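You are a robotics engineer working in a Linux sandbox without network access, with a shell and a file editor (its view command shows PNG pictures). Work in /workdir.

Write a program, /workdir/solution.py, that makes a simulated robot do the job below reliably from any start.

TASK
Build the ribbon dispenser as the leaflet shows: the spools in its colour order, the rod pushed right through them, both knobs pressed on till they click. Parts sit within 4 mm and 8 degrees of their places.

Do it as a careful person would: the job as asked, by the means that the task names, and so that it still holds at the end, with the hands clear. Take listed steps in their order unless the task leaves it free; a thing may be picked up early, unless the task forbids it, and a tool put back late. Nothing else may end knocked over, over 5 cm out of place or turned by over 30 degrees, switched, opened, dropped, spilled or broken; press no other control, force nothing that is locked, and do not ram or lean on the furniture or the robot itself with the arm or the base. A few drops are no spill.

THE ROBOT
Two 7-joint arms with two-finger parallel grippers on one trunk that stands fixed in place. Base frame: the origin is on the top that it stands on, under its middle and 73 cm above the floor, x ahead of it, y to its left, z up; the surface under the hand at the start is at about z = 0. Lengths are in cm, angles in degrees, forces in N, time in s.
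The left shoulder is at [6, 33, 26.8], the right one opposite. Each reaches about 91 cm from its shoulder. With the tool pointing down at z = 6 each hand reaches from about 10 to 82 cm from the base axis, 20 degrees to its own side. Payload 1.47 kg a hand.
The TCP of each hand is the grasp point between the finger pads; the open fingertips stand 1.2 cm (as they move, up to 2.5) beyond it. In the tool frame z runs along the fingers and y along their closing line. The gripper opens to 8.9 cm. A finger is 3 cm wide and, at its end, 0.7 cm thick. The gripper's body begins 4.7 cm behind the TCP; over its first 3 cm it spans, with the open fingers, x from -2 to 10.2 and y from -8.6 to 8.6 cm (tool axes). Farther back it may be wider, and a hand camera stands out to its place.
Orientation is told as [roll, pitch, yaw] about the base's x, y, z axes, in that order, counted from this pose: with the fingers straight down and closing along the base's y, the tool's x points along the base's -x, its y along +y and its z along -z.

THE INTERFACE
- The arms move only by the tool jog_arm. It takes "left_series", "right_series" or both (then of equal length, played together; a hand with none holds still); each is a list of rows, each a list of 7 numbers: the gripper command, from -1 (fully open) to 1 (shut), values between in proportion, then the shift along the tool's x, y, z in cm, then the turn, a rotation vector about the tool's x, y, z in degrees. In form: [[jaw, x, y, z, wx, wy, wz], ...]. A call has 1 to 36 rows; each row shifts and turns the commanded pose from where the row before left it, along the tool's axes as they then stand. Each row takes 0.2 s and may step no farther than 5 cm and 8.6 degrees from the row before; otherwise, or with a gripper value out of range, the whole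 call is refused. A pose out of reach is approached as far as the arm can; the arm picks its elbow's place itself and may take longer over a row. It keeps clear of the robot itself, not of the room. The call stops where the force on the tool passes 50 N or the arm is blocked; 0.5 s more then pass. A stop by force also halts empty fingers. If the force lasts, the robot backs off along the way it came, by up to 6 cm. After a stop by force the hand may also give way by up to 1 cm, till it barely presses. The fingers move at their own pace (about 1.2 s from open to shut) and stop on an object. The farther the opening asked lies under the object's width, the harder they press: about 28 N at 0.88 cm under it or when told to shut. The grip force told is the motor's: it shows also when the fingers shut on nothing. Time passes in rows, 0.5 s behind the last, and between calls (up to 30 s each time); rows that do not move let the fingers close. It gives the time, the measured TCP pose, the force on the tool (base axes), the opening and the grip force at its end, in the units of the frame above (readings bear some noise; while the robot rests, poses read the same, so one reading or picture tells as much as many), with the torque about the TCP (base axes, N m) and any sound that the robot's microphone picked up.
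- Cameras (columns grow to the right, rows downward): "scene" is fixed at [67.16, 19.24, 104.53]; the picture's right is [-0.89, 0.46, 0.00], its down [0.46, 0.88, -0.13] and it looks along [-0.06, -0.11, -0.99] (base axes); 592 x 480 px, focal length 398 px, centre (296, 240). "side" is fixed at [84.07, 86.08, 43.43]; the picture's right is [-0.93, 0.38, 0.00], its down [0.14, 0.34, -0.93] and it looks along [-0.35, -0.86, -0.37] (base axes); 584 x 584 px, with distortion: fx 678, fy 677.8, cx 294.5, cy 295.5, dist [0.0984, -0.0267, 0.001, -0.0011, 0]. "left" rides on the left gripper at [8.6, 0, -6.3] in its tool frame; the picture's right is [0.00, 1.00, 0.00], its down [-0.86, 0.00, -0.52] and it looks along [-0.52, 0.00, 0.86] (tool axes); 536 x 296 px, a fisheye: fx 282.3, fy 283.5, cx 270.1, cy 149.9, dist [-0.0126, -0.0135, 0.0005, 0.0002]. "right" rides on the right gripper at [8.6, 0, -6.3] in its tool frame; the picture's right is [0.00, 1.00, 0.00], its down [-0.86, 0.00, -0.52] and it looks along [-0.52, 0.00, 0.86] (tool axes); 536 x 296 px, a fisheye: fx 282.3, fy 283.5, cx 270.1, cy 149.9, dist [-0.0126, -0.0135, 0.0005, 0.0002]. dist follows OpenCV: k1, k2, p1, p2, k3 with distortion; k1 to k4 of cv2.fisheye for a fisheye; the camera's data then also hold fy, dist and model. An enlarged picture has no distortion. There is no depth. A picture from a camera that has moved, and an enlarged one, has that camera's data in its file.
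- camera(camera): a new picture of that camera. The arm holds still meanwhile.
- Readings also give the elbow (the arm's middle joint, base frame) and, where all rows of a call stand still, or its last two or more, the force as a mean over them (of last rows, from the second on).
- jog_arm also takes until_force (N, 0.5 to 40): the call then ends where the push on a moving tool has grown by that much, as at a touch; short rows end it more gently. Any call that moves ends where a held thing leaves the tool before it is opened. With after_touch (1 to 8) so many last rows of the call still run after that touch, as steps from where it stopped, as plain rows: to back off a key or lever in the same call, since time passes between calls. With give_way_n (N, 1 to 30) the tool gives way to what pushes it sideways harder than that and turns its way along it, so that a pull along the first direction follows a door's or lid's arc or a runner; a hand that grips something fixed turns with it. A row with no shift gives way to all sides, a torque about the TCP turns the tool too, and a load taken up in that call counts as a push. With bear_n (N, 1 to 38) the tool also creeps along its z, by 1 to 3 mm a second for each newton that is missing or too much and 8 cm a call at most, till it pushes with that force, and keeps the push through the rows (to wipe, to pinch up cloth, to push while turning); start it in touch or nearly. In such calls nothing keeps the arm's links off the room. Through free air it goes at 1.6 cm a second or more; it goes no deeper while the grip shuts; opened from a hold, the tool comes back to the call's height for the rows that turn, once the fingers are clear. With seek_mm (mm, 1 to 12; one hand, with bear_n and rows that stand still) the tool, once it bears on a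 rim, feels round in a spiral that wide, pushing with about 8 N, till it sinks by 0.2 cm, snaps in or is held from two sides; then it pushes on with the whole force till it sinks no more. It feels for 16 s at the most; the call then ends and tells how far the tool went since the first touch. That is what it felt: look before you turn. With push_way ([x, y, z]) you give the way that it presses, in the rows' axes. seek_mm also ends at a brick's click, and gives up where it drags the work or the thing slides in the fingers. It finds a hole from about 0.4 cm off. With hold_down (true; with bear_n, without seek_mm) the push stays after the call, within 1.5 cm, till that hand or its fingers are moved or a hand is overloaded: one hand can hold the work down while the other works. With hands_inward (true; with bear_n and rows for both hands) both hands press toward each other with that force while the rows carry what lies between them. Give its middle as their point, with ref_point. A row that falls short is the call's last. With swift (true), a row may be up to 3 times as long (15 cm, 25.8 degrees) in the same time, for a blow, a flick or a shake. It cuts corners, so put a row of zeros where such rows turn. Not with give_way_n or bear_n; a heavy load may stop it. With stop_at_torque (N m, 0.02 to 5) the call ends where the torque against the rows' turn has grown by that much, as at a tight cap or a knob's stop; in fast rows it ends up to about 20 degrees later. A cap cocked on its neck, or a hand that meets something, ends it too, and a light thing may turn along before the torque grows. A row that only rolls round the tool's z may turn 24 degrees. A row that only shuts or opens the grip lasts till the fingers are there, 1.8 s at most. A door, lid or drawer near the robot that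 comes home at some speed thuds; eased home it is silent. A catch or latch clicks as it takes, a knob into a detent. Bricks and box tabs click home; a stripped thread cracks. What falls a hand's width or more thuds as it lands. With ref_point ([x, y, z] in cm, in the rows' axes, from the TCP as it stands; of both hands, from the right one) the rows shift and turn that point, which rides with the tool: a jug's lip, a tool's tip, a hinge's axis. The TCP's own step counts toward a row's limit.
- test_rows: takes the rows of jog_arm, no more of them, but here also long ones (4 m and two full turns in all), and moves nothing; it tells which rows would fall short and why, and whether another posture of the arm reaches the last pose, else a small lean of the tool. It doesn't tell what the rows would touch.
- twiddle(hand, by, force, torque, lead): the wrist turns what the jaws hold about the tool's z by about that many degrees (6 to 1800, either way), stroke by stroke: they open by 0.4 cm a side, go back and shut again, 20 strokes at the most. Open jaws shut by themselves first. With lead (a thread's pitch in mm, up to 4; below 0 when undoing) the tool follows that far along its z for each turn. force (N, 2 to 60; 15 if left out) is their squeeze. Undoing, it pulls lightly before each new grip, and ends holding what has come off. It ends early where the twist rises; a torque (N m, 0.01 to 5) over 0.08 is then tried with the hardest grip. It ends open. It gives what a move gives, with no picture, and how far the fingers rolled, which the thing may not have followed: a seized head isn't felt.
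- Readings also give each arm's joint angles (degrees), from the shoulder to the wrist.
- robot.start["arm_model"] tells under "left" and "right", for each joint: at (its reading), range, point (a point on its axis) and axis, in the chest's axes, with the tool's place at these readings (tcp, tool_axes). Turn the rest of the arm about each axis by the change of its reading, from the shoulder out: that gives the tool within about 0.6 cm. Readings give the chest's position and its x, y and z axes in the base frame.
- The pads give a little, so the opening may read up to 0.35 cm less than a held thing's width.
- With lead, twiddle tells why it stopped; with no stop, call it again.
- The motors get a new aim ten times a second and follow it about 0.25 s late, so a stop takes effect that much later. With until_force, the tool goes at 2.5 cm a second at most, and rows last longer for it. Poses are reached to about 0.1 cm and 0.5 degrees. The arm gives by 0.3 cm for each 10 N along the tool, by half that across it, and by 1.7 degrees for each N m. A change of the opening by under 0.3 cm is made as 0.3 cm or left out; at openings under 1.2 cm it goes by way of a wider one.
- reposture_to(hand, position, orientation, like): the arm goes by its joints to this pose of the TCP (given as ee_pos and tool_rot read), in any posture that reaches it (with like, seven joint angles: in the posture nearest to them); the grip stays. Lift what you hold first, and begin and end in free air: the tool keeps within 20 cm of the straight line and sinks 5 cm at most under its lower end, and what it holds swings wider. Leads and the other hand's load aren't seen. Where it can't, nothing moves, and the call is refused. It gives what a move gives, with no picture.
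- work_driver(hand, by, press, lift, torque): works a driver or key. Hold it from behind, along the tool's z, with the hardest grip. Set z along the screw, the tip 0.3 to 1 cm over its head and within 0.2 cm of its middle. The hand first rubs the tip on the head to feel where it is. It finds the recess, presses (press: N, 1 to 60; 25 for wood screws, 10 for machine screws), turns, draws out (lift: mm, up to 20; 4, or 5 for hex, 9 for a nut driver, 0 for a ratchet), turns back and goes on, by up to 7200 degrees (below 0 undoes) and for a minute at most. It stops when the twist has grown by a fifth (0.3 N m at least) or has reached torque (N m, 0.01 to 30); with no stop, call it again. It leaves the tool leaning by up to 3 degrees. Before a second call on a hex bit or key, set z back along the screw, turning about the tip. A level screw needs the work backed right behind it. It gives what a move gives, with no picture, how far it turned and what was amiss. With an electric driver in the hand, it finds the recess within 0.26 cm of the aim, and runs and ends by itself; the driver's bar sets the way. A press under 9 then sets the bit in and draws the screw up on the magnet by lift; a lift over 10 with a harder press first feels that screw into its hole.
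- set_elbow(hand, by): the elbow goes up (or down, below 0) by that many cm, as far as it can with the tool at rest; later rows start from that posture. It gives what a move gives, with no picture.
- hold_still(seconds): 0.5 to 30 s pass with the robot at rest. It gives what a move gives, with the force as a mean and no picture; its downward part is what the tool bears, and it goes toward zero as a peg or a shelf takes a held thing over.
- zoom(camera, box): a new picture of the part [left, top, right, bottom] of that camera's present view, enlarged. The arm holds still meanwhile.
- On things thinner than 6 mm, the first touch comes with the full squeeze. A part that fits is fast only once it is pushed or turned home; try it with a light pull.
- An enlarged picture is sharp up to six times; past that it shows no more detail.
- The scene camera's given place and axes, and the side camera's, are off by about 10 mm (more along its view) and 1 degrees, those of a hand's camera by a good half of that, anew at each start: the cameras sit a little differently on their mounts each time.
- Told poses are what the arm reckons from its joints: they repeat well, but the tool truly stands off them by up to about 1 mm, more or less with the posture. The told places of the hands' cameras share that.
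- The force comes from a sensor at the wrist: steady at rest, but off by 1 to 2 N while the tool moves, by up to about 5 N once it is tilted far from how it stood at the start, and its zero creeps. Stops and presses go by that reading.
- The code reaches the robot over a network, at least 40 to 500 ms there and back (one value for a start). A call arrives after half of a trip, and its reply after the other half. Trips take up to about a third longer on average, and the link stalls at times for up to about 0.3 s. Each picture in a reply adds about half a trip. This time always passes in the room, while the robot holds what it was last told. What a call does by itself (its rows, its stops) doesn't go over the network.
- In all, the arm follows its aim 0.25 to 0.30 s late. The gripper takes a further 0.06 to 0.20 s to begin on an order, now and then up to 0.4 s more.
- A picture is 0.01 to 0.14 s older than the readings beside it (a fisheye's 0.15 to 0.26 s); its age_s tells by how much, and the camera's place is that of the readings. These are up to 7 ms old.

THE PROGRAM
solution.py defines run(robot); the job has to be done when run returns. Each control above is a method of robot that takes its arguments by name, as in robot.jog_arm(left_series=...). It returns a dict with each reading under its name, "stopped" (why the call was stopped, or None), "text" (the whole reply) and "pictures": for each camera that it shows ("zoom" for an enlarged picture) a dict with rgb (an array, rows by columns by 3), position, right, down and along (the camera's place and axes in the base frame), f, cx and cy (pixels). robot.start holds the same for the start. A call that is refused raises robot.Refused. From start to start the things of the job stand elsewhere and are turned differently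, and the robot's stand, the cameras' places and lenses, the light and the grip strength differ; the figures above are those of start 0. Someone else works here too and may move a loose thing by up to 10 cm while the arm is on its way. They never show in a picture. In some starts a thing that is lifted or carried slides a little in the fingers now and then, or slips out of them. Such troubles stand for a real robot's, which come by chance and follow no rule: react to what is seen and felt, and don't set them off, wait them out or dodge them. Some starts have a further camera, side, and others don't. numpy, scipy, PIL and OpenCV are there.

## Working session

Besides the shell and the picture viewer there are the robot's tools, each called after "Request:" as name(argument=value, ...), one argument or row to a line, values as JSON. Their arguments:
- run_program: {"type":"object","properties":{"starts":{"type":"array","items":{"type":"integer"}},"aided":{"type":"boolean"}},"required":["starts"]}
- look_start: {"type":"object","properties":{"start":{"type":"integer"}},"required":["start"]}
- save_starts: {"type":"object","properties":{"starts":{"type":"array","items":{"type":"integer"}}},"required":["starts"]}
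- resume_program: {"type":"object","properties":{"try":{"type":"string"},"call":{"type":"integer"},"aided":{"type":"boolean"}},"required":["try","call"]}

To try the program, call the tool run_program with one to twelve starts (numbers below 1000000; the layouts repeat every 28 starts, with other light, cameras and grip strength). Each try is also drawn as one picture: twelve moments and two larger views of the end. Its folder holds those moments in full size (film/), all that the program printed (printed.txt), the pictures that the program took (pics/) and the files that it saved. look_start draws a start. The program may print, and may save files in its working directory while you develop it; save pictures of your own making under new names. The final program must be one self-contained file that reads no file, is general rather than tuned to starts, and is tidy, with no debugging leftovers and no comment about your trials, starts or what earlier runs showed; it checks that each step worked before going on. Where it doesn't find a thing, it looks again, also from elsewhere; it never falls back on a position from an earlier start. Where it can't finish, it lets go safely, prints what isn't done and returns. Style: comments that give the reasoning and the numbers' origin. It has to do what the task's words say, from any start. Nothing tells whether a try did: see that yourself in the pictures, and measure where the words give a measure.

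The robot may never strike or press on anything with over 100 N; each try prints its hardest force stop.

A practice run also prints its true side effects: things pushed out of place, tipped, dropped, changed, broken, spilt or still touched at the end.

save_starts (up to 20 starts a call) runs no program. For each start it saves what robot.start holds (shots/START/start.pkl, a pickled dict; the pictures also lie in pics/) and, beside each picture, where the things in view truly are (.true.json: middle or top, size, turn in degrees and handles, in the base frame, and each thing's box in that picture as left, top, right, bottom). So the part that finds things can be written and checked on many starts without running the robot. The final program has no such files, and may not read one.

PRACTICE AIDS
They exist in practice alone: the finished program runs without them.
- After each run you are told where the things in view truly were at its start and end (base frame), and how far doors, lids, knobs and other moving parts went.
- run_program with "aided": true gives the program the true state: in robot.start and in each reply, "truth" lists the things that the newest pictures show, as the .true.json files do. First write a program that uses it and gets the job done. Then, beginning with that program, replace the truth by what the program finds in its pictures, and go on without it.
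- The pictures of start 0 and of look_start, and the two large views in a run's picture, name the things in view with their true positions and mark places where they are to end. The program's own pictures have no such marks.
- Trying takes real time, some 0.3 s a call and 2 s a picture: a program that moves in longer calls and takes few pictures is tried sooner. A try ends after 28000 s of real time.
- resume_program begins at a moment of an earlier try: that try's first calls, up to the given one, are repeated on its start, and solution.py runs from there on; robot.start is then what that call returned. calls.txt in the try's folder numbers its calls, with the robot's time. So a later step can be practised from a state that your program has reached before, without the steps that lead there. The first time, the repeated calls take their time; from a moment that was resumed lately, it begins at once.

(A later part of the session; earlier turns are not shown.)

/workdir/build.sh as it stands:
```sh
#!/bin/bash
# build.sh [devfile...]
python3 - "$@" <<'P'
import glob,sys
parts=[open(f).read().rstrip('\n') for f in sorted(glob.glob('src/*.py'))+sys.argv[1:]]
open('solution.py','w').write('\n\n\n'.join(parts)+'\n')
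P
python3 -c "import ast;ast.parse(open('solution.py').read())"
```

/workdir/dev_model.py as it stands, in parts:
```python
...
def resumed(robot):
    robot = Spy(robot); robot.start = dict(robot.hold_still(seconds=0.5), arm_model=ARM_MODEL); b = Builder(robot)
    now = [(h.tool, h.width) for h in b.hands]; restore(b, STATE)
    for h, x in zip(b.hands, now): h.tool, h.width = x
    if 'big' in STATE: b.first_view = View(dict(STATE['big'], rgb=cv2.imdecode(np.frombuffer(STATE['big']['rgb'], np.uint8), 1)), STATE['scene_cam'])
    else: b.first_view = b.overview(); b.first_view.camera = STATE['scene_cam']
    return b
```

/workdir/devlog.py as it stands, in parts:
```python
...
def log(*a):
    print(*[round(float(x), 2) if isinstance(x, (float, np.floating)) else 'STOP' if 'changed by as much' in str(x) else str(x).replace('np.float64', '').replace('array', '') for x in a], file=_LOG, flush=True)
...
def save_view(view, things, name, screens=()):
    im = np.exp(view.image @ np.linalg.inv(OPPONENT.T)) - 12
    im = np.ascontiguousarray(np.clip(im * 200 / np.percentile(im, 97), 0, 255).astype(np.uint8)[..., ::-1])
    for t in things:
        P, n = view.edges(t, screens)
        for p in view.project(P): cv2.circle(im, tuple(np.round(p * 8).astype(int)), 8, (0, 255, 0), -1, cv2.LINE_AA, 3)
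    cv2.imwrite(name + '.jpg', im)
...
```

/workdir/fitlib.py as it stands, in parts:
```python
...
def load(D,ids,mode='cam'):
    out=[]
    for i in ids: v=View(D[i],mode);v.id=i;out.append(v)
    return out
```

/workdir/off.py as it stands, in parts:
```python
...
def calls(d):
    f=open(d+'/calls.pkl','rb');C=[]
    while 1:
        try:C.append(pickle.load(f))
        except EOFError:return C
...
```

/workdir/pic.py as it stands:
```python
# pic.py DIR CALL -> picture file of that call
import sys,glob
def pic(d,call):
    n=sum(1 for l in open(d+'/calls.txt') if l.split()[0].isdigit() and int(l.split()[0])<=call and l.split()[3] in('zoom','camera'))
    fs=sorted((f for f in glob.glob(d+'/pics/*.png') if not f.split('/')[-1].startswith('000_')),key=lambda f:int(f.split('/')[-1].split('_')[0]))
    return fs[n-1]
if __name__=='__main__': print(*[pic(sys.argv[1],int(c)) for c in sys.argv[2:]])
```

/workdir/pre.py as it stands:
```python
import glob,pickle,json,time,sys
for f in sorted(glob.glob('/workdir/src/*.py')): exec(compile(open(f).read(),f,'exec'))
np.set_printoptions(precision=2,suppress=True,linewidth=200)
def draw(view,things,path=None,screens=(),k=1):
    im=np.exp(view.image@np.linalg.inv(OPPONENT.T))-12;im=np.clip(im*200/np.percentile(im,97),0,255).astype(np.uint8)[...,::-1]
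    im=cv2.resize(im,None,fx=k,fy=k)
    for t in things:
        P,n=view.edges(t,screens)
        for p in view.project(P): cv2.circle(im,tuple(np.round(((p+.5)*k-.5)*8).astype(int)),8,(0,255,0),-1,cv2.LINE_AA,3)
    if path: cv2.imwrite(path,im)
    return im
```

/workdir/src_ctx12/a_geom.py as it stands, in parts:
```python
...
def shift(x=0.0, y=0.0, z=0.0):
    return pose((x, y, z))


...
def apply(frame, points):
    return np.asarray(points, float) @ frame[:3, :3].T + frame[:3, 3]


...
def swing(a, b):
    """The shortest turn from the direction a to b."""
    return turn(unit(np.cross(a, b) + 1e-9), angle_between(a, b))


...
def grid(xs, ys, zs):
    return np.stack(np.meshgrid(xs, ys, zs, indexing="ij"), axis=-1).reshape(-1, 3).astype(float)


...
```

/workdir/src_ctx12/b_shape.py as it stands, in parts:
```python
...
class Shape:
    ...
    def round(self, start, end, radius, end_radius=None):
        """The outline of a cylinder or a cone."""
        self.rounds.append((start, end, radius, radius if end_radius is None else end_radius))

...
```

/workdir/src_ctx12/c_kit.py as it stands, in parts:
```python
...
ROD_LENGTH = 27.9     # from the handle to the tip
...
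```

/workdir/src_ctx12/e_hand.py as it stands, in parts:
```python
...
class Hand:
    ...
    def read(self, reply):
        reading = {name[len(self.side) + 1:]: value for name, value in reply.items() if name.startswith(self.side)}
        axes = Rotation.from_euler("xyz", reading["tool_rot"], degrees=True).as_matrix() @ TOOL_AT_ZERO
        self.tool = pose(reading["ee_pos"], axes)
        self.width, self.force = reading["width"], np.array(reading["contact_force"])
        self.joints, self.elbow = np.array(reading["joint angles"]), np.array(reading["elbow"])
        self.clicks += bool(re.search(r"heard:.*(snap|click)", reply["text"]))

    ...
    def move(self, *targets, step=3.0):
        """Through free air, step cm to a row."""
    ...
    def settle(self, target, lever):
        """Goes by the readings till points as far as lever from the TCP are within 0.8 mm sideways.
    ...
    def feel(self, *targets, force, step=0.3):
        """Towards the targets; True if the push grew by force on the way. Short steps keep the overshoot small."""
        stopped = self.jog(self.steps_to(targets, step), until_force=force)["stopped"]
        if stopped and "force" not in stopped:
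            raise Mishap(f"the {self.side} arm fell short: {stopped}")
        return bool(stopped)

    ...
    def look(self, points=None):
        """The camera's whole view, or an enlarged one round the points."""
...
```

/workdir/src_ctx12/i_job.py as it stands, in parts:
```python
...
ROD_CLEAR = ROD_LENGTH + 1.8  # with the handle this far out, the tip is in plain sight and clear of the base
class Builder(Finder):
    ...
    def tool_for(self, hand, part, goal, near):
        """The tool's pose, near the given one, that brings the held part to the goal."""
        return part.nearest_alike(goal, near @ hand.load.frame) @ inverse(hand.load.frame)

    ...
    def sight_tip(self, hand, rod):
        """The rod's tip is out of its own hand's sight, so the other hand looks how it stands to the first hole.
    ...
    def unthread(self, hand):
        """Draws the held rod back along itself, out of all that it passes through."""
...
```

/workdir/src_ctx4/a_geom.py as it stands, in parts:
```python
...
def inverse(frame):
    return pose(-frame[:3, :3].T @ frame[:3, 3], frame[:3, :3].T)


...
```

View /tmp/s3.png

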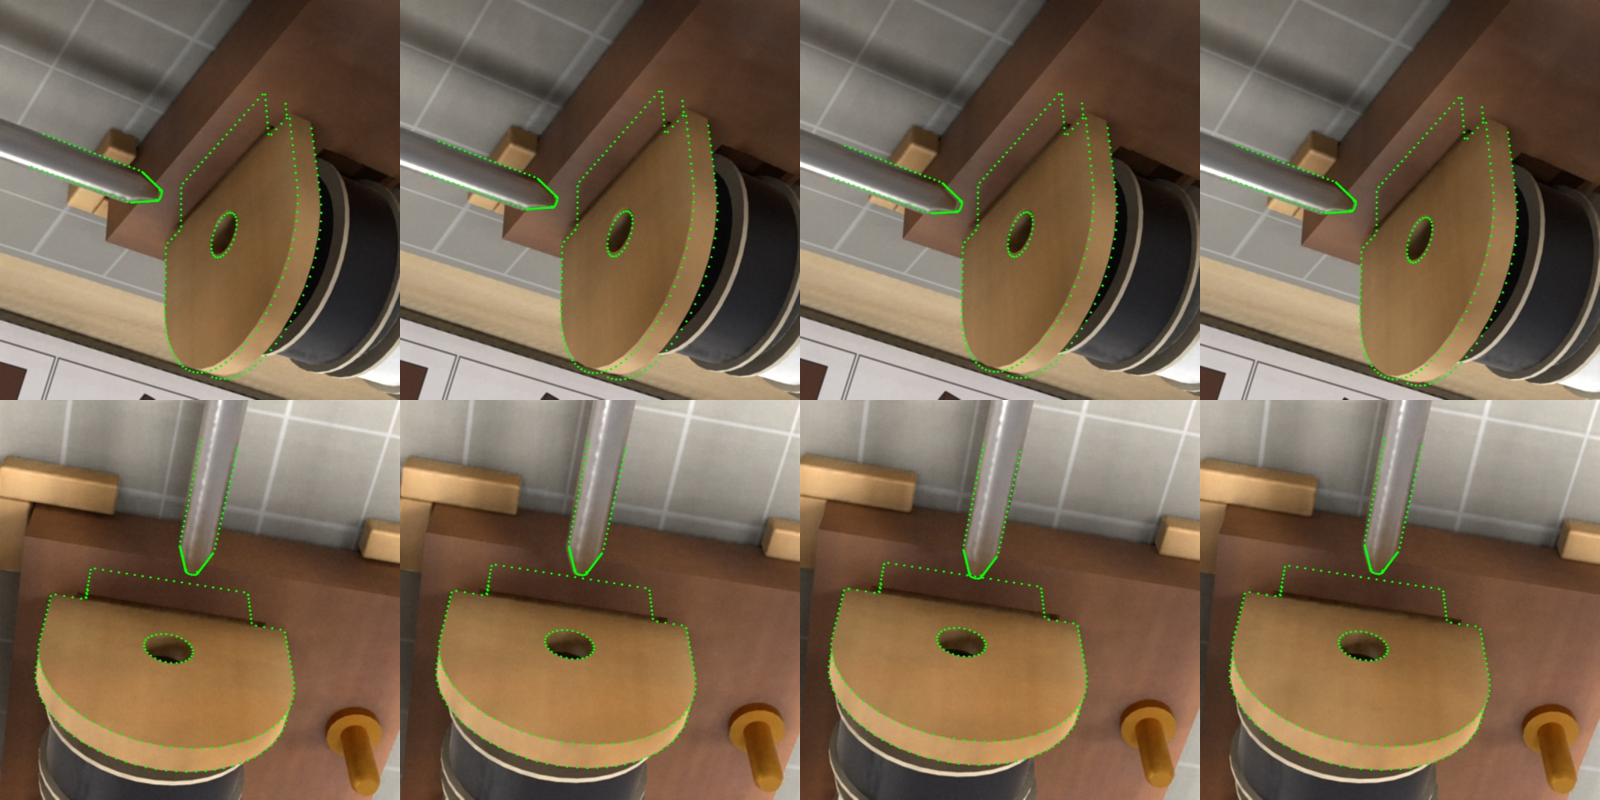

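```bash
cd /workdir; for d in runs/03[1-9]_* runs/025_*; do [ -f $d/log.txt ] && { n=$(grep -c '^ tip' $d/log.txt); [ $n -gt 0 ] && { echo -n "$(basename $d) "; grep -E '^ tip|^ push True' $d/log.txt | head -7 | python3 -c "
import sys,re
o=[]
for l in sys.stdin:
    v=[float(x) for x in re.findall(r'-?\d+\.\d*(?:e-?\d+)?',l)]
    o.append('T(%.2f,%.2f)'%(v[5]-v[1],v[7]-v[3]) if l.startswith(' tip') else 'B%.2f'%v[4])
print(' '.join(o))"; }; }; done; sed -n '/def feel/,/def press/p' src/e_hand.py; sed -n '/def settle/,/^$/p' src/e_hand.py
```

```text
031_start1038 T(0.09,-0.04)
031_start1040 T(-0.02,-0.15)
031_start1049 T(-0.01,-0.05)
031_start1054 T(-0.04,-0.15)
031_start1055 T(-0.09,-0.09)
031_start1078 T(-0.25,-0.08)
031_start1079 T(-0.10,-0.29)
031_start1080 T(-0.01,-0.02)
031_start1151 T(0.03,0.59)
032_start2016 T(-0.07,-0.14)
032_start2017 T(-0.10,-0.11)
032_start2025 T(0.08,-0.06)
032_start2032 T(0.00,-0.08)
032_start2035 T(0.00,-0.10)
032_start2043 T(-0.03,-0.20)
035_start2018 T(0.14,-0.10)
035_start2019 T(-0.20,0.29)
035_start2020 T(-0.01,-0.13)
035_start2021 T(-0.03,-1.50) B1.25 T(-0.12,-1.10)
035_start2031 T(-0.08,-0.32)
035_start2042 T(0.10,0.45)
035_start2054 T(-0.07,0.42)
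035_start2061 T(0.40,0.32)
035_start2089 T(0.04,0.27)
035_start2117 T(-0.04,0.33)
037_start2803 T(-0.06,0.50)
037_start2806 T(-0.06,-0.10)
037_start2807 T(-0.04,-0.21)
037_start2808 T(0.08,-0.05)
037_start2811 T(0.02,-0.07)
037_start2812 T(-0.05,-0.07)
037_start2813 T(-0.06,0.06)
037_start2817 T(0.27,0.23) B-23.34 B-5.40 T(0.09,0.67) B-26.14 T(0.09,0.19)
037_start2831 T(-0.16,0.25)
039_start2801 T(-0.06,-0.11)
039_start2818 T(-0.01,-2.02) B1.14 T(-0.12,-2.02) B1.14 T(0.24,-1.94) B1.16 T(0.54,-1.70)
039_start2820 T(-0.07,-0.01)
039_start2821 T(0.01,-0.11)
039_start2822 T(0.03,0.02)
039_start2823 T(-0.07,0.09)
039_start2824 T(0.01,-0.06)
039_start2825 T(0.00,-0.11)
039_start2873 T(-0.08,0.59)
025_start1010 T(-0.10,0.08) B-1.26 B-0.97 T(0.15,1.22)
025_start1014 T(-0.02,-0.06) B-28.06
025_start1017 T(0.08,-0.12) B-28.04
025_start1050 T(0.12,-0.15)
025_start1051 T(-0.16,0.02) B-27.89
025_start1052 T(-0.15,0.00) B-25.93 T(0.10,-0.10)
025_start1090 T(0.10,0.24)
025_start1102 T(-0.27,0.51) B-27.92
025_start1123 T(-0.17,0.40) B-25.85 T(0.09,0.11) B-27.96
    def feel(self, *targets, force, step=0.3):
        """Towards the targets; True if the push grew by force on the way. Short steps keep the overshoot small."""
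        stopped = self.jog(self.steps_to(targets, step), until_force=force)["stopped"]
        if stopped and "force" not in stopped:
            raise Mishap(f"the {self.side} arm fell short: {stopped}")
        return bool(stopped)

    def press(self, force, floor):
    def settle(self, target, lever):
        """Goes by the readings till points as far as lever from the TCP are within 0.8 mm sideways.
```

```bash
cd /workdir && python3 - <<'E'
exec(open('off.py').read())
np.set_printoptions(suppress=True,precision=2,linewidth=200)
for n,name,k,r in calls('runs/053_start8427'):
    if 496<=n<=546:
        rows={s:len(k[s+'_series']) for s in('left','right') if k.get(s+'_series')}
        print(n,r['t'],name,rows,k.get('until_force'),r['left_ee_pos'],r['left_tool_rot'],r['left_contact_force'],r['left_ft_torque'],r['left_width'],r['left_gripper_force'],(r['stopped'] or '')[:50])
E
cat dev_res.py mkres.py
```

```text
496 953.4 jog_arm {'left': 3} None [53.6, 2.37, 4.98] [-9.9, 0.1, 89.5] [0.8, -0.9, 0.2] [0.1, 0.09, 0.06] 1.82 23.2 
497 955.3 jog_arm {'left': 5} 12 [53.57, 2.33, 7.54] [-9.9, 0.0, 89.4] [0.7, -0.7, -0.3] [0.13, 0.11, 0.01] 1.82 23.2 
498 960.5 jog_arm {'left': 18} None [48.09, 15.95, 18.65] [-5.7, 0.0, 89.6] [1.0, -0.6, -0.4] [0.13, 0.15, 0.0] 1.82 23.0 
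499 965.0 jog_arm {'left': 18} None [41.08, 33.61, 12.69] [-0.1, 0.0, 90.1] [0.6, -0.7, -0.3] [0.14, 0.09, -0.01] 1.82 23.2 
500 966.8 jog_arm {'left': 4} None [41.09, 33.62, 6.62] [-0.1, 0.0, 90.1] [0.6, -0.7, -0.4] [0.13, 0.09, 0.0] 1.82 23.2 
501 968.6 jog_arm {'left': 4} None [41.12, 32.58, 6.55] [-0.1, 0.0, 90.1] [0.8, -0.6, -0.2] [0.13, 0.11, -0.01] 1.82 23.1 
502 970.0 hold_still {} None [41.11, 32.59, 6.63] [-0.1, 0.0, 90.1] [0.6, -0.7, -0.3] [0.13, 0.09, -0.01] 1.82 23.1 
504 971.9 jog_arm {'left': 1} None [41.11, 32.59, 6.63] [-0.1, 0.0, 90.1] [0.6, -0.5, -0.2] [0.12, 0.09, -0.01] 1.82 22.8 
505 975.0 jog_arm {'right': 9} None [41.11, 32.59, 6.63] [-0.2, 0.0, 90.1] [0.5, -0.6, -0.3] [0.12, 0.08, -0.01] 1.82 22.7 
506 978.5 jog_arm {'right': 9} None [41.11, 32.61, 6.63] [-0.1, 0.0, 90.2] [0.7, -0.7, -0.3] [0.14, 0.11, -0.01] 1.82 22.3 
507 980.7 jog_arm {'right': 5} None [41.11, 32.59, 6.63] [-0.1, 0.0, 90.1] [0.7, -0.5, -0.3] [0.11, 0.1, -0.01] 1.82 22.8 
508 982.1 hold_still {} None [41.11, 32.59, 6.63] [-0.1, 0.0, 90.1] [0.6, -0.6, -0.4] [0.13, 0.09, -0.01] 1.82 23.0 
510 986.4 jog_arm {'right': 9} None [41.11, 32.59, 6.63] [-0.1, 0.0, 90.1] [0.6, -0.7, -0.2] [0.13, 0.09, -0.01] 1.82 22.9 
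511 988.0 reposture_to {} None [41.11, 32.59, 6.63] [-0.1, 0.0, 90.1] [0.5, -0.7, -0.3] [0.14, 0.07, -0.01] 1.82 22.9 
512 990.0 jog_arm {'right': 5} None [41.11, 32.59, 6.63] [-0.1, 0.0, 90.1] [0.6, -0.6, -0.2] [0.12, 0.09, -0.01] 1.82 23.0 
513 991.4 hold_still {} None [41.11, 32.59, 6.63] [-0.1, 0.0, 90.1] [0.7, -0.7, -0.3] [0.13, 0.11, -0.01] 1.82 22.8 
515 995.0 jog_arm {'right': 9} None [41.11, 32.59, 6.63] [-0.1, 0.0, 90.1] [0.6, -0.7, -0.3] [0.13, 0.09, -0.01] 1.82 22.9 
516 997.8 jog_arm {'right': 9} None [41.11, 32.59, 6.63] [-0.2, 0.0, 90.1] [0.6, -0.8, -0.2] [0.15, 0.09, -0.01] 1.82 22.7 
517 999.4 jog_arm {'right': 3} None [41.11, 32.58, 6.63] [-0.2, 0.0, 90.1] [0.7, -0.8, -0.2] [0.15, 0.11, -0.01] 1.82 22.8 
518 1004.4 jog_arm {'left': 36} 4.0 [41.04, 29.84, 6.64] [0.2, 0.6, 89.8] [1.1, 0.9, 0.0] [0.1, 0.12, 0.06] 1.82 23.0 stopped in row 17 (left hand): the force on the to
519 1006.1 jog_arm {'left': 6} 6 [41.06, 30.52, 6.63] [0.2, 0.5, 89.6] [0.8, -0.9, -0.2] [0.16, 0.11, 0.0] 1.82 23.3 stopped in row 4 (left hand): the force on the too
520 1008.1 jog_arm {'left': 5} 6 [40.97, 32.78, 6.66] [0.1, 0.9, 90.2] [0.8, -1.2, -0.4] [0.22, 0.12, -0.01] 1.82 23.0 
521 1009.5 hold_still {} None [40.98, 32.75, 6.67] [0.1, 0.9, 90.1] [0.7, -1.1, -0.3] [0.2, 0.1, -0.01] 1.82 22.5 
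523 1011.4 jog_arm {'left': 1} None [41.05, 32.51, 6.65] [0.1, 0.8, 89.6] [0.8, -1.0, -0.3] [0.19, 0.11, -0.01] 1.82 22.2 
524 1013.3 jog_arm {'left': 5} None [41.1, 32.55, 6.62] [-0.2, 0.4, 89.4] [0.8, -0.9, -0.1] [0.17, 0.11, -0.01] 1.82 22.9 
525 1015.3 jog_arm {'left': 5} None [41.06, 32.52, 6.58] [0.1, 0.6, 89.6] [0.7, -1.0, -0.1] [0.18, 0.1, -0.01] 1.82 23.0 
526 1018.5 jog_arm {'right': 9} None [41.07, 32.54, 6.59] [0.1, 0.6, 89.6] [0.7, -1.0, 0.0] [0.18, 0.1, -0.01] 1.82 22.6 
527 1021.2 jog_arm {'right': 9} None [41.07, 32.54, 6.6] [0.0, 0.6, 89.6] [0.7, -1.0, 0.0] [0.18, 0.1, -0.01] 1.82 22.8 
528 1023.1 jog_arm {'right': 5} None [41.07, 32.54, 6.59] [0.1, 0.6, 89.6] [0.8, -1.0, -0.2] [0.17, 0.11, -0.01] 1.82 22.8 
529 1024.6 hold_still {} None [41.07, 32.53, 6.59] [0.1, 0.6, 89.6] [0.7, -1.1, -0.1] [0.19, 0.1, -0.01] 1.82 22.5 
531 1028.2 jog_arm {'right': 9} None [41.07, 32.54, 6.59] [0.1, 0.6, 89.6] [0.8, -0.9, -0.1] [0.17, 0.12, -0.01] 1.82 22.8 
532 1030.2 jog_arm {'right': 5} None [41.07, 32.53, 6.59] [0.1, 0.6, 89.6] [0.8, -0.9, -0.1] [0.16, 0.12, -0.01] 1.82 23.2 
533 1031.7 reposture_to {} None [41.07, 32.54, 6.59] [0.1, 0.6, 89.6] [0.8, -1.1, -0.2] [0.2, 0.12, -0.01] 1.82 22.6 
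534 1033.1 hold_still {} None [41.07, 32.53, 6.59] [0.1, 0.6, 89.6] [0.8, -1.0, 0.0] [0.18, 0.12, -0.01] 1.82 22.6 
536 1036.7 jog_arm {'right': 9} None [41.07, 32.53, 6.59] [0.1, 0.6, 89.6] [0.8, -0.9, -0.1] [0.17, 0.11, 0.0] 1.82 22.8 
537 1039.5 jog_arm {'right': 9} None [41.07, 32.53, 6.59] [0.1, 0.6, 89.6] [0.8, -0.9, 0.0] [0.17, 0.11, 0.0] 1.82 23.4 
538 1041.1 jog_arm {'right': 3} None [41.07, 32.53, 6.59] [0.1, 0.6, 89.6] [0.8, -1.0, -0.2] [0.18, 0.11, -0.01] 1.82 23.0 
539 1046.1 jog_arm {'left': 36} 4.5 [41.06, 29.86, 6.63] [-0.1, 1.0, 89.7] [0.9, 0.8, -0.1] [0.15, 0.1, 0.05] 1.82 22.7 stopped in row 17 (left hand): the force on the to
540 1047.8 jog_arm {'left': 6} 6 [41.12, 30.51, 6.66] [-0.1, 1.0, 89.6] [0.7, -1.1, -0.4] [0.2, 0.11, -0.01] 1.82 22.8 stopped in row 4 (left hand): the force on the too
541 1049.7 jog_arm {'left': 5} 6 [41.04, 32.71, 6.58] [-0.1, 1.0, 89.6] [0.8, -1.0, -0.3] [0.19, 0.11, -0.01] 1.82 22.7 
542 1051.2 hold_still {} None [41.05, 32.68, 6.58] [-0.1, 1.0, 89.6] [0.7, -1.1, -0.3] [0.2, 0.1, -0.01] 1.82 22.2 
544 1053.0 jog_arm {'left': 1} None [41.12, 32.59, 6.58] [-0.2, 1.3, 89.6] [0.9, -1.0, -0.2] [0.19, 0.12, -0.01] 1.82 22.9 
545 1056.2 jog_arm {'right': 9} None [41.1, 32.59, 6.58] [-0.2, 1.4, 89.6] [0.7, -1.0, -0.3] [0.18, 0.1, -0.01] 1.82 22.8 
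546 1059.0 jog_arm {'right': 9} None [41.1, 32.59, 6.58] [-0.2, 1.4, 89.6] [0.7, -1.1, -0.3] [0.2, 0.09, -0.01] 1.82 22.7 
def run(robot):
    b = resumed(robot)
    rod = b.parts[12]; b.holders[1].frame = shift(y=-4.2) @ b.holders[1].frame
    with contextlib.suppress(Lost):
        b.install(rod, sure=False)
        b.build()
    b.tidy_up()
    log('END', b.robot.n, b.robot.t, [h.clicks for h in b.hands])
# mkres.py RUNDIR CALL: writes dev_model.py with the arm model and the builder's state, for resumed runs: b = resumed(robot)
import pickle,sys,base64,os
exec(open('off.py').read())
d,c=sys.argv[1],int(sys.argv[2]); S=states(d); s=S[max(n for n in S if n<=c)][1]
m=FakeRobot(int(d.split('start')[-1])).start['arm_model']
if os.path.isdir(d+'/pics'):
    w,z=scene_of(d,0); big=mosaic(w,z,3); big['rgb']=cv2.imencode('.jpg',big['rgb'],[1,88])[1].tobytes(); s['big']=big
src=open('off.py').read(); src=src[src.index('def restore'):src.index('def at(')]
open('dev_model.py','w').write('import base64\nARM_MODEL = %r\nSTATE = pickle.loads(base64.b64decode(%r))\n'%(m,base64.b64encode(pickle.dumps(s)))+src+'''def resumed(robot):
    robot = Spy(robot); robot.start = dict(robot.hold_still(seconds=0.5), arm_model=ARM_MODEL); b = Builder(robot)
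    now = [(h.tool, h.width) for h in b.hands]; restore(b, STATE)
    for h, x in zip(b.hands, now): h.tool, h.width = x
    if 'big' in STATE: b.first_view = View(dict(STATE['big'], rgb=cv2.imdecode(np.frombuffer(STATE['big']['rgb'], np.uint8), 1)), STATE['scene_cam'])
    else: b.first_view = b.overview(); b.first_view.camera = STATE['scene_cam']
    return b
''')
```

```bash
cd /workdir; sed -n '/^class Hand/,$p' src/e_hand.py | sed -n 1,215p
```

```text
class Hand:
    def __init__(self, robot, side):
        self.robot, self.side = robot, side
        self.opening, self.grey, self.clicks, self.bumps = FULL_OPENING, (0, 0), 0, 0
        self.load = None  # what it holds, posed in the tool's axes
        self.base = None  # the base's pose as this arm reckons it: the two differ by a mm or so
        self.read(robot.start)
        self.aim = self.tool
        self.lens = robot.camera(camera=side)["pictures"][side]
        self.mount = self.told_mount = inverse(self.tool) @ told_camera(self.lens)

        self.model = model = {name: np.array(robot.start["arm_model"][side][name])
                              for name in ("at", "point", "axis", "tcp", "tool_axes")}
        self.chest = pose(robot.start["chest position"], np.transpose(robot.start["chest axes"]))
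        shoulder, elbow, wrist = model["point"][[1, 3, 5]]
        self.shoulder = apply(self.chest, shoulder)
        self.upper_arm, self.forearm = np.linalg.norm(elbow - shoulder), np.linalg.norm(wrist - elbow)
        self.elbow_offset = np.linalg.norm(np.cross(elbow - shoulder, model["axis"][2]))
        self.hand_length = abs((model["tcp"] - wrist) @ model["axis"][6])
        self.wrist_offset = np.linalg.norm(np.cross(model["tcp"] - wrist, model["axis"][6]))
        self.roll_sense = -np.sign((model["tcp"] - wrist) @ model["axis"][6])

    def read(self, reply):
        reading = {name[len(self.side) + 1:]: value for name, value in reply.items() if name.startswith(self.side)}
        axes = Rotation.from_euler("xyz", reading["tool_rot"], degrees=True).as_matrix() @ TOOL_AT_ZERO
        self.tool = pose(reading["ee_pos"], axes)
        self.width, self.force = reading["width"], np.array(reading["contact_force"])
        self.joints, self.elbow = np.array(reading["joint angles"]), np.array(reading["elbow"])
        self.clicks += bool(re.search(r"heard:.*(snap|click)", reply["text"]))

    @property
    def holding(self):
        """Told to go 1 cm under a part's width, empty fingers get there."""
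        return self.width > self.opening + 0.4

    # ---- The arm's geometry

    def bearing(self, tool):
        return heading(tool[:3, 3] - self.shoulder)

    def lean_and_roll(self, tool):
        """The tool's lean off the vertical as a rotation vector, and its roll from the middle of the wrist's range."""
        lean = unit(np.cross(-Z, tool[:3, 2])) * angle_between(-Z, tool[:3, 2])
        return lean, (heading((turn(-lean) @ tool)[:3, 0]) - self.bearing(tool) + 180) % 360 - 180

    def posture(self, tool, swivel=0):
        """The arm's spine from the shoulder to the gripper, with the elbow swung that far out of its highest place.

        None where the elbow would be folded up or stretched straight.
        """
        down = tool[:3, 2]
        top = tool[:3, 3] - self.hand_length * down
        along = top - self.shoulder
        for _ in range(3):  # the wrist stands off the tool's axis on the side that the forearm comes from
            wrist = top - self.wrist_offset * unit(along - (along @ down) * down)
            span, line = np.linalg.norm(wrist - self.shoulder), unit(wrist - self.shoulder)
            part = (span ** 2 + self.upper_arm ** 2 - self.forearm ** 2) / (2 * span)
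            bend = (np.cos(np.radians(swivel)) * unit(Z - line[2] * line)
                    + np.sin(np.radians(swivel)) * unit(line[0] * Y - line[1] * X))
            elbow = self.shoulder + part * line + np.sqrt(max(self.upper_arm ** 2 - part ** 2, 0)) * bend
            along = wrist - elbow
        if not 17 < span < self.upper_arm + self.forearm - 1.0:
            return None
        upper = unit(elbow - self.shoulder)
        crank = elbow + self.elbow_offset * unit((line @ upper) * upper - line)  # the upper arm's axis ends here
        return np.array([self.shoulder, crank, elbow, wrist, top, tool[:3, 3] - 16 * down])

    def swivel(self):
        """How far the elbow now stands out of its highest place."""
        spines = {swivel: self.posture(self.tool, swivel) for swivel in range(-90, 91, 5)}
        return min(spines, key=lambda swivel: abs(swivel) if spines[swivel] is None
                   else np.linalg.norm(spines[swivel][2] - self.elbow))

    def lean_back(self, spine):
        """How far the upper arm stands out behind the shoulder, where a wall may be."""
        return (self.shoulder - spine[1]) @ unit((spine[3] - self.shoulder) * (1, 1, 0))

    def keeps_off_wall(self, tool, limit=11):
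        spine = self.posture(tool)
        return spine is not None and self.lean_back(spine) < limit

    def turns_root_back(self, swivel):
        """Whether this swivel points the upper arm so far across the trunk that its bulging root faces that wall."""
        spine = self.posture(self.tool, swivel)
        return spine is not None and heading(spine[1] - spine[0]) * np.sign(self.shoulder[1]) < -70

    def reaches(self, tool):
        """Whether it gets there with the wrist neither straight nor flipped, and 20 degrees off its last stop."""
        if not self.keeps_off_wall(tool):
            return False
        elbow, wrist, top = self.posture(tool)[2:5]
        return (angle_between(wrist - elbow, tool[:3, 2]) > 32 and angle_between(top - wrist, tool[:3, 0]) < 155
                and unit(top - wrist) @ (unit(wrist - self.shoulder) + Z) > -0.3)

    def raised(self, tool, height):
        """The pose lifted to that height at least, and drawn in or out where it lies too far or too near."""
        tool, out = shift(z=max(height - tool[2, 3], 0)) @ tool, unit((tool[:3, 3] - self.shoulder) * (1, 1, 0))
        tools = (pose(step * out) @ tool for step in sorted(spread(20, 1), key=abs))
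        return next(filter(self.keeps_off_wall, tools), tool)

    def reckon(self, joints):
        """The elbow's place and the tool's pose at these joint angles."""
        frames = [self.chest]
        for point, axis, angle in zip(self.model["point"], self.model["axis"], joints - self.model["at"]):
            frames.append(frames[-1] @ pose(point) @ turn(unit(axis), angle) @ pose(-point))
        return apply(frames[3], self.model["point"][3]), frames[-1] @ pose(self.model["tcp"], self.model["tool_axes"].T)

    def between(self, start, end, step):
        """Poses from start to end, rolling the way round that stays within the wrist's range."""
        (lean0, roll0), (lean1, roll1) = self.lean_and_roll(start), self.lean_and_roll(end)
        near_stop = np.sign(self.roll_sense * self.joints[6])  # at half a turn, only the joint tells which side
        roll0, roll1 = (roll + 360 * near_stop if roll * near_stop < -165 and abs(self.joints[6]) > 120 else roll
                        for roll in (roll0, roll1))
        first = np.r_[start[:3, 3], lean0, roll0 + self.bearing(start)]
        change = np.r_[end[:3, 3], lean1, roll1 + self.bearing(end)] - first
        turning = np.linalg.norm(change[3:6]) + abs(change[6])
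        count = int(np.ceil(max(np.linalg.norm(change[:3]) / step, turning / min(8, 6 * step), 1)))
        states = first + np.arange(1, count + 1)[:, None] / count * change
        return [pose(state[:3]) @ turn(state[3:6]) @ turn(Z, state[6]) @ FINGERS_DOWN for state in states]

    # ---- Moving

    def jog(self, steps, **options):
        jaw = float(np.clip(1 - 2 * self.opening / FULL_OPENING, -1, 1))
        rows = [[jaw, *map(float, step)] for step in steps]
        for first in range(0, len(rows), 36):
            reply = self.robot.jog_arm(**{self.side + "_series": rows[first:first + 36]}, **options)
            self.read(reply)
            if reply["stopped"]:
                break
        # Rows count from the commanded pose, round which the tool scatters by 0.4 mm. So that pose is reckoned
        # from the rows and only drawn towards the reading, unless a stop has set it anew.
        self.aim = functools.reduce(np.matmul, map(nudge, steps), self.aim)
        distance, angle = apart(self.aim, self.tool)
        share = 1 if reply["stopped"] or distance > 0.25 or angle > 1 else 0.35
        self.aim = self.aim @ nudge(share * difference(self.aim, self.tool))
        return reply

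    def path(self, targets, step):
        poses = [self.aim]
        for target in targets:
            poses += self.between(poses[-1], target, step)
        return poses

    def steps_to(self, targets, step):
        poses = self.path(targets, step)
        return [difference(a, b) for a, b in zip(poses, poses[1:])]

    def move(self, *targets, step=3.0):
        """Through free air, step cm to a row."""
        reply = self.jog(self.steps_to(targets, step))
        if not reply["stopped"] and apart(self.tool, targets[-1])[0] > 0.25:  # it began bent by a push
            reply = self.jog(self.steps_to(targets[-1:], step))
        distance, angle = apart(self.tool, targets[-1])
        self.bumps += bool(reply["stopped"] and not self.load)
        if reply["stopped"] or distance > 1 or angle > 3 or np.linalg.norm(self.force) > 18:
            trouble = Lost if self.bumps > 2 else Mishap  # something unseen stands in the way
            raise trouble(f"the {self.side} arm fell short: {reply['stopped'] or 'held back or out of reach'}")

    def settle(self, target, lever):
        """Goes by the readings till points as far as lever from the TCP are within 0.8 mm sideways.

        The joints stick in small steps and then jump, so each new try takes a run-up.
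        """
        self.move(target, step=1.0)
        for _ in range(4):
            aside, turned = np.linalg.norm((self.tool - target)[:2, 3]), apart(self.tool, target)[1]
            if np.hypot(aside, lever * np.radians(turned)) < 0.08:
                break
            self.move(shift(0.06, 0.06, 0.6) @ target @ turn(Z, 1.5), target, step=0.3)

    def feel(self, *targets, force, step=0.3):
        """Towards the targets; True if the push grew by force on the way. Short steps keep the overshoot small."""
        stopped = self.jog(self.steps_to(targets, step), until_force=force)["stopped"]
        if stopped and "force" not in stopped:
            raise Mishap(f"the {self.side} arm fell short: {stopped}")
        return bool(stopped)

    def press(self, force, floor):
        """From a light touch: pushes down up to the force, the TCP's height floor or a click, and eases off.

        The arm gives mostly in its shoulder, by 0.4 mm a newton. Aimed straight down it would therefore also
        shove outward and drag the loose mat; so it aims round the shoulder and yields to what pushes sideways.
        """
        rest, clicks, aim = self.force, self.clicks, self.tool[:3, 3]
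        out = self.tool[:3, 3] - self.shoulder
        way = np.r_[out[:2] * out[2] / (out[:2] @ out[:2]), -1]
        for _ in range(14):
            push = self.force - rest
            if push[2] > force - 1 or self.tool[2, 3] < floor or self.clicks > clicks:
                break
            step = way * np.clip(0.04 * (force - push[2]), 0.08, 0.12 + force / 250) + np.r_[0.015 * push[:2], 0]
            aim = aim + step
            if self.jog([np.r_[step @ self.tool[:3, :3], 0, 0, 0]])["stopped"]:
                return
            log('   press', self.tool[:3, 3], self.force)
        self.jog([np.r_[(self.tool[:3, 3] - aim) @ self.tool[:3, :3] / 2, 0, 0, 0]] * 2)
        log('   eased', self.tool[:3, 3], self.force)
        self.aim = self.tool

    def reposture(self, miss):
        """With the tool at rest, to the posture near by that brings miss(joints, elbow) nearest to zero."""
        def misses(joints):
            elbow, tool = self.reckon(joints)
            return np.r_[difference(self.tool, tool), miss(joints, elbow)]

        angles = Rotation.from_matrix(self.tool[:3, :3] @ TOOL_AT_ZERO).as_euler("xyz", degrees=True)
        before = self.joints
        like = least_squares(misses, self.joints).x
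        self.read(self.robot.reposture_to(hand=self.side, position=self.tool[:3, 3].tolist(),
                                          orientation=angles.tolist(), like=like.tolist()))
        self.aim = self.tool
        log('  repostured', self.side, before, self.joints, self.elbow)

    def swing_elbow(self, swivel):
```

```bash
cd /workdir && python3 mkres.py runs/053_start8427 517 && cat > dev_p1.py <<'E'
def run(robot):
    b = resumed(robot); rod = b.parts[12]; hand, helper = b.hands; b.away = [helper]
    place = hand.tool
    b.park = lambda h: None
    def ends(): return apply(inverse(hand.base @ rod.seat) @ hand.tool @ hand.load.frame, [0 * Y, -ROD_LENGTH * Y])
    def tool(out, x=0, z=0, hx=0, hz=0):
        goal = hand.base @ rod.seat @ shift(hx, out, hz) @ swing(-Y, np.array([x - hx, -ROD_LENGTH, z - hz]))
        return b.tool_for(hand, rod, goal, place)
    def wrench():
        r = b.robot.hold_still(seconds=0.5); hand.read(r); return np.r_[r['left_contact_force'], r['left_ft_torque']]
    log('seat', (hand.base @ rod.seat).round(2).tolist())
    trials = [(0, 0, 0, 0, 1), (0, 0, 0, 0, 0), (0.15, 0, 0, 0, 1), (-0.15, 0, 0, 0, 0), (0, 0, 0.8, 0, 0), (0, 0, -0.8, 0, 0), (0, 0, 0, 0.8, 0), (0, 0, 0, -0.8, 0)]
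    for k, (x, z, hx, hz, slow) in enumerate(trials):
        try:
            hand.settle(tool(ROD_CLEAR), 10); b.sight_tip(hand, rod)
            hand.move(tool(ROD_CLEAR, x, z, hx, hz), step=0.3)
            w0 = wrench(); blocked = False
            if slow:
                for depth in np.arange(-0.3, 1.6, 0.15):
                    blocked = hand.feel(tool(ROD_LENGTH - depth, x, z, hx, hz), force=4, step=0.15)
                    log('    step', ends()[1], wrench() - w0)
                    if blocked: break
            if not blocked: blocked = hand.feel(tool(ROD_LENGTH - 3, x, z, hx, hz), force=4, step=0.2)
            log('TRIAL', (x, z, hx, hz), blocked, ends().round(2).tolist(), wrench() - w0)
            save_view(helper.look(apply(hand.base @ rod.seat, grid((-2, 2), (-2.5, 2), (-2, 2)))), [], f'in{k}')
            n = b.robot.n; b.unthread(hand); log('  tugs', b.robot.n - n)
        except Mishap as e: log('MISHAP', e)
E
./build.sh devlog.py dev_model.py dev_p1.py
```

```text
(no output)
```

Request:
resume_program(
  try="053_start8427",
  call=517,
)

```text
start 8427: the program crashed; ended at 1004 s after 4 calls; force stops 0; side effects: rb rod is still touched; picture: runs/054_start8427/film.png
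truly, at the start (base frame, cm): dispenser end plate middle [44.0, -42.0, 4.7], turned 90.0 degrees; dispenser end plate middle [44.0, -36.0, 4.7], turned 90.0 degrees; red ribbon spool middle [57.2, -34.8, 4.0], turned 90.0 degrees; orange ribbon spool middle [57.3, 15.0, 4.0], turned 90.0 degrees; yellow ribbon spool middle [57.2, -43.2, 4.0], turned 90.0 degrees; green ribbon spool middle [57.3, 6.6, 4.0], turned 90.0 degrees; teal ribbon spool middle [57.2, -30.6, 4.0], turned 90.0 degrees; blue ribbon spool middle [57.3, 23.4, 4.0], turned 90.0 degrees; purple ribbon spool middle [57.2, -47.4, 4.0], turned 90.0 degrees; pink ribbon spool middle [57.3, 19.2, 4.0], turned 90.0 degrees; white ribbon spool middle [57.2, -39.0, 4.0], turned 90.0 degrees; black ribbon spool middle [57.3, 10.8, 4.0], turned 90.0 degrees; dispenser rod middle [53.9, -12.1, 3.1], turned 90.0 degrees; ribbon guide bar middle [60.0, -12.0, 1.6], turned 90.0 degrees; push-on knob middle [48.0, 10.0, 2.0], turned 90.0 degrees; push-on knob middle [48.0, 17.0, 2.0], turned 90.0 degrees
truly, at the end (base frame, cm): dispenser end plate middle [41.1, -24.8, 4.9], turned 90.0 degrees; dispenser end plate middle [41.1, 0.8, 4.9], turned 90.0 degrees; red ribbon spool middle [41.0, -22.7, 4.8], turned 90.0 degrees; orange ribbon spool middle [41.0, -20.3, 4.8], turned 90.0 degrees; yellow ribbon spool middle [41.2, -17.9, 4.8], turned 90.0 degrees; green ribbon spool middle [41.0, -15.5, 4.8], turned 90.0 degrees; teal ribbon spool middle [41.1, -13.2, 4.8], turned 90.0 degrees; blue ribbon spool middle [41.2, -10.8, 4.8], turned 90.0 degrees; purple ribbon spool middle [41.2, -8.5, 4.8], turned 90.0 degrees; pink ribbon spool middle [41.0, -6.2, 4.8], turned 90.0 degrees; white ribbon spool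 middle [41.1, -3.8, 4.8], turned 90.0 degrees; black ribbon spool middle [41.0, -1.4, 4.8], turned 90.0 degrees; dispenser rod middle [41.2, 18.1, 4.5], turned 90.0 degrees; ribbon guide bar middle [60.0, -12.0, 1.6], turned 90.0 degrees; push-on knob middle [48.0, 10.0, 2.0], turned 90.0 degrees; push-on knob middle [48.0, 17.0, 2.0], turned 90.0 degrees
Traceback (most recent call last):
  File "solution.py", line 2371, in run
    hand.settle(tool(ROD_CLEAR), 10); b.sight_tip(hand, rod)
                                      ~~~~~~~~~~~^^^^^^^^^^^
  File "solution.py", line 1920, in sight_tip
    if self.go_and_see(helper, apply(tip, -0.6 * Y), self.yaws(*yaws), pitches, 19, alone=False)]
       ~~~~~~~~~~~~~~~^^^^^^^^^^^^^^^^^^^^^^^^^^^^^^^^^^^^^^^^^^^^^^^^^^^^^^^^^^^^^^^^^^^^^^^^^^
  File "solution.py", line 1305, in go_and_see
    self.travel(hand, tool, alone=alone)
    ~~~~~~~~~~~^^^^^^^^^^^^^^^^^^^^^^^^^
  File "solution.py", line 1286, in travel
    self.away.discard(hand)
    ^^^^^^^^^^^^^^^^^
AttributeError: 'list' object has no attribute 'discard'
```

```bash
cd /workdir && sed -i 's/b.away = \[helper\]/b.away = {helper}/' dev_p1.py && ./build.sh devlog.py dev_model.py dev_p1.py
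```

```text
(no output)
```

Request:
resume_program(
  try="053_start8427",
  call=517,
)

```text
start 8427: the program ran to its end; ended at 1328 s after 200 calls; force stops 0; side effects: rb rod is still touched; picture: runs/055_start8427/film.png
truly, at the start (base frame, cm): dispenser end plate middle [44.0, -42.0, 4.7], turned 90.0 degrees; dispenser end plate middle [44.0, -36.0, 4.7], turned 90.0 degrees; red ribbon spool middle [57.2, -34.8, 4.0], turned 90.0 degrees; orange ribbon spool middle [57.3, 15.0, 4.0], turned 90.0 degrees; yellow ribbon spool middle [57.2, -43.2, 4.0], turned 90.0 degrees; green ribbon spool middle [57.3, 6.6, 4.0], turned 90.0 degrees; teal ribbon spool middle [57.2, -30.6, 4.0], turned 90.0 degrees; blue ribbon spool middle [57.3, 23.4, 4.0], turned 90.0 degrees; purple ribbon spool middle [57.2, -47.4, 4.0], turned 90.0 degrees; pink ribbon spool middle [57.3, 19.2, 4.0], turned 90.0 degrees; white ribbon spool middle [57.2, -39.0, 4.0], turned 90.0 degrees; black ribbon spool middle [57.3, 10.8, 4.0], turned 90.0 degrees; dispenser rod middle [53.9, -12.1, 3.1], turned 90.0 degrees; ribbon guide bar middle [60.0, -12.0, 1.6], turned 90.0 degrees; push-on knob middle [48.0, 10.0, 2.0], turned 90.0 degrees; push-on knob middle [48.0, 17.0, 2.0], turned 90.0 degrees
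truly, at the end (base frame, cm): dispenser end plate middle [41.0, -24.7, 4.9], turned 90.0 degrees; dispenser end plate middle [40.9, 1.1, 5.0], turned 90.0 degrees; red ribbon spool middle [41.0, -22.5, 4.8], turned 90.0 degrees; orange ribbon spool middle [40.9, -20.1, 4.8], turned 90.0 degrees; yellow ribbon spool middle [40.9, -17.8, 4.8], turned 90.0 degrees; green ribbon spool middle [41.0, -15.4, 4.8], turned 90.0 degrees; teal ribbon spool middle [40.9, -13.1, 4.8], turned 90.0 degrees; blue ribbon spool middle [41.2, -10.7, 4.8], turned 90.0 degrees; purple ribbon spool middle [41.1, -8.4, 4.8], turned 90.0 degrees; pink ribbon spool middle [40.9, -6.0, 4.8], turned 90.0 degrees; white ribbon spool middle [41.1, -3.7, 4.8], turned 90.0 degrees; black ribbon spool middle [41.0, -1.3, 4.8], turned 90.0 degrees; dispenser rod middle [41.0, 18.1, 4.7], turned 90.0 degrees; ribbon guide bar middle [60.0, -12.0, 1.6], turned 90.0 degrees; push-on knob middle [48.0, 10.0, 2.0], turned 90.0 degrees; push-on knob middle [48.0, 17.0, 2.0], turned 90.0 degrees
```

```bash
cd /workdir && d=runs/055_start8427; grep -v repostured $d/log.txt | cut -c1-200; python3 - <<'E'
import glob
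from PIL import Image
fs=sorted(glob.glob('/workdir/runs/055_start8427/in*.jpg'))
W=380
im=Image.new('RGB',(W*4,W*2))
for k,f in enumerate(fs):
    i=Image.open(f); i.thumbnail((W,W)); im.paste(i,(k%4*W,k//4*W))
im.save('/tmp/s3.png')
E
```

```text
seat [[1.0, 0.0, -0.0, 41.03], [-0.0, 1.0, 0.0, 0.99], [0.0, -0.0, 1.0, 4.81], [0.0, 0.0, 0.0, 1.0]]
 tip 0.63 [-0.07  0.01  0.  ] 0.57 [-0.02  0.06 -0.37]
    step [-0.05  0.22 -0.1 ] [-0.1   0.2   0.1  -0.03 -0.02  0.  ]
    step [-0.03  0.14 -0.02] [-0.1   0.1  -0.1  -0.02 -0.01  0.  ]
    step [ 0.03 -0.05 -0.02] [ 0.2   0.2  -0.1  -0.04  0.02  0.  ]
    step [ 0.05 -0.13 -0.05] [ 0.    0.3   0.   -0.05  0.    0.  ]
    step [-0.02 -0.26 -0.05] [ 0.    0.3   0.   -0.05  0.    0.  ]
    step [ 0.02 -0.43 -0.01] [ 0.    0.1  -0.1  -0.03  0.01  0.01]
    step [-0.13 -0.64  0.16] [-0.1   0.3   0.   -0.05 -0.02  0.  ]
    step [-0.2  -0.76  0.13] [ 0.    0.2  -0.3  -0.04 -0.01  0.01]
    step [-0.05 -0.82  0.11] [-0.4   3.   -0.2  -0.01  0.   -0.1 ]
    step [ 0.03 -0.92  0.1 ] [-0.3   3.8   0.   -0.02 -0.02 -0.05]
    step [ 0.12 -1.04 -0.03] [-0.5   6.4   0.4  -0.09 -0.01 -0.13]
    step [ 0.16 -1.22 -0.08] [-0.3   6.6   0.5  -0.09 -0.03 -0.03]
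    step [ 0.08 -1.38 -0.1 ] [ 0.1   6.4  -0.3   0.13 -0.04  0.07]
TRIAL (0, 0, 0, 0) False [[0.03, 24.98, -0.03], [0.1, -2.92, -0.07]] [ 0.1   6.5  -0.2   0.13 -0.02  0.04]
  tugs 7
 tip 0.62 [-0.18  0.11 -0.01] 0.63 [ 0.04  0.02 -0.14]
TRIAL (0, 0, 0, 0) True [[-0.01, 26.93, 0.05], [0.05, -0.97, 0.02]] [ 0.2  -0.6  -0.1   0.01  0.02  0.02]
  tugs 1
 tip 0.52 [-0.19  0.22 -0.05] 0.58 [-0.17  0.   -0.32]
    step [0.36 0.25 0.07] [ 0.1   0.2   0.   -0.02  0.02 -0.01]
    step [0.25 0.12 0.02] [0.1  0.   0.   0.   0.02 0.  ]
    step [0.17 0.05 0.  ] [ 0.1  -0.1   0.    0.02  0.03  0.  ]
    step [ 0.13 -0.14  0.06] [ 0.1  -0.1   0.    0.02  0.03  0.  ]
    step [ 0.15 -0.33 -0.01] [ 0.1   0.1   0.1  -0.01  0.02  0.  ]
    step [ 0.08 -0.45 -0.06] [0.2  0.1  0.1  0.   0.04 0.  ]
    step [ 0.14 -0.54  0.04] [ 0.1   0.1  -0.1  -0.01  0.02  0.  ]
    step [ 0.15 -0.73 -0.01] [ 0.1   0.4  -0.1  -0.02  0.03 -0.01]
    step [ 0.13 -0.84  0.02] [ 0.    3.4   0.2  -0.07  0.03 -0.04]
    step [ 0.16 -0.96  0.04] [-0.2   3.2   0.3  -0.08  0.03 -0.08]
    step [ 0.07 -1.09  0.07] [-0.2   5.4   0.6  -0.09  0.05 -0.12]
    step [ 0.11 -1.28  0.02] [-0.4   5.6   0.4  -0.03  0.03 -0.12]
    step [ 0.15 -1.4  -0.  ] [-0.2   5.5   0.1   0.03  0.03 -0.07]
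TRIAL (0.15, 0, 0, 0) False [[-0.03, 24.98, 0.02], [0.15, -2.92, -0.04]] [-0.4   5.9   0.1   0.05  0.   -0.09]
  tugs 9
 tip 0.63 [-0.1  0.1  0. ] 0.6 [-0.1   0.08 -0.18]
TRIAL (-0.15, 0, 0, 0) True [[-0.01, 27.11, -0.11], [-0.05, -0.79, -0.08]] [ 0.   -0.8   0.   -0.07 -0.02  0.04]
  tugs 1
 tip 0.54 [-0.17  0.21 -0.06] 0.59 [-0.09  0.07 -0.14]
TRIAL (0, 0, 0.8, 0) True [[0.86, 26.93, 0.01], [0.01, -0.96, -0.02]] [ 0.1  -0.3   0.3  -0.09  0.    0.02]
  tugs 2
 tip 0.65 [-0.17  0.09 -0.04] 0.63 [-0.19  0.03 -0.25]
TRIAL (0, 0, -0.8, 0) True [[-0.85, 26.9, -0.02], [0.0, -0.99, -0.02]] [ 0.3   1.3   0.   -0.07 -0.01  0.09]
  tugs 2
 tip 0.62 [-0.19  0.11 -0.01] 0.58 [-0.09  0.03 -0.23]
TRIAL (0, 0, 0, 0.8) True [[-0.06, 26.16, 0.8], [0.06, -1.72, -0.02]] [-0.1   1.5  -0.4   0.09  0.   -0.02]
  tugs 4
 tip 0.29 [-0.24  0.33  0.06] 0.54 [-0.09  0.16 -0.21]
MISHAP the rod's tip isn't seen before the first hole
```

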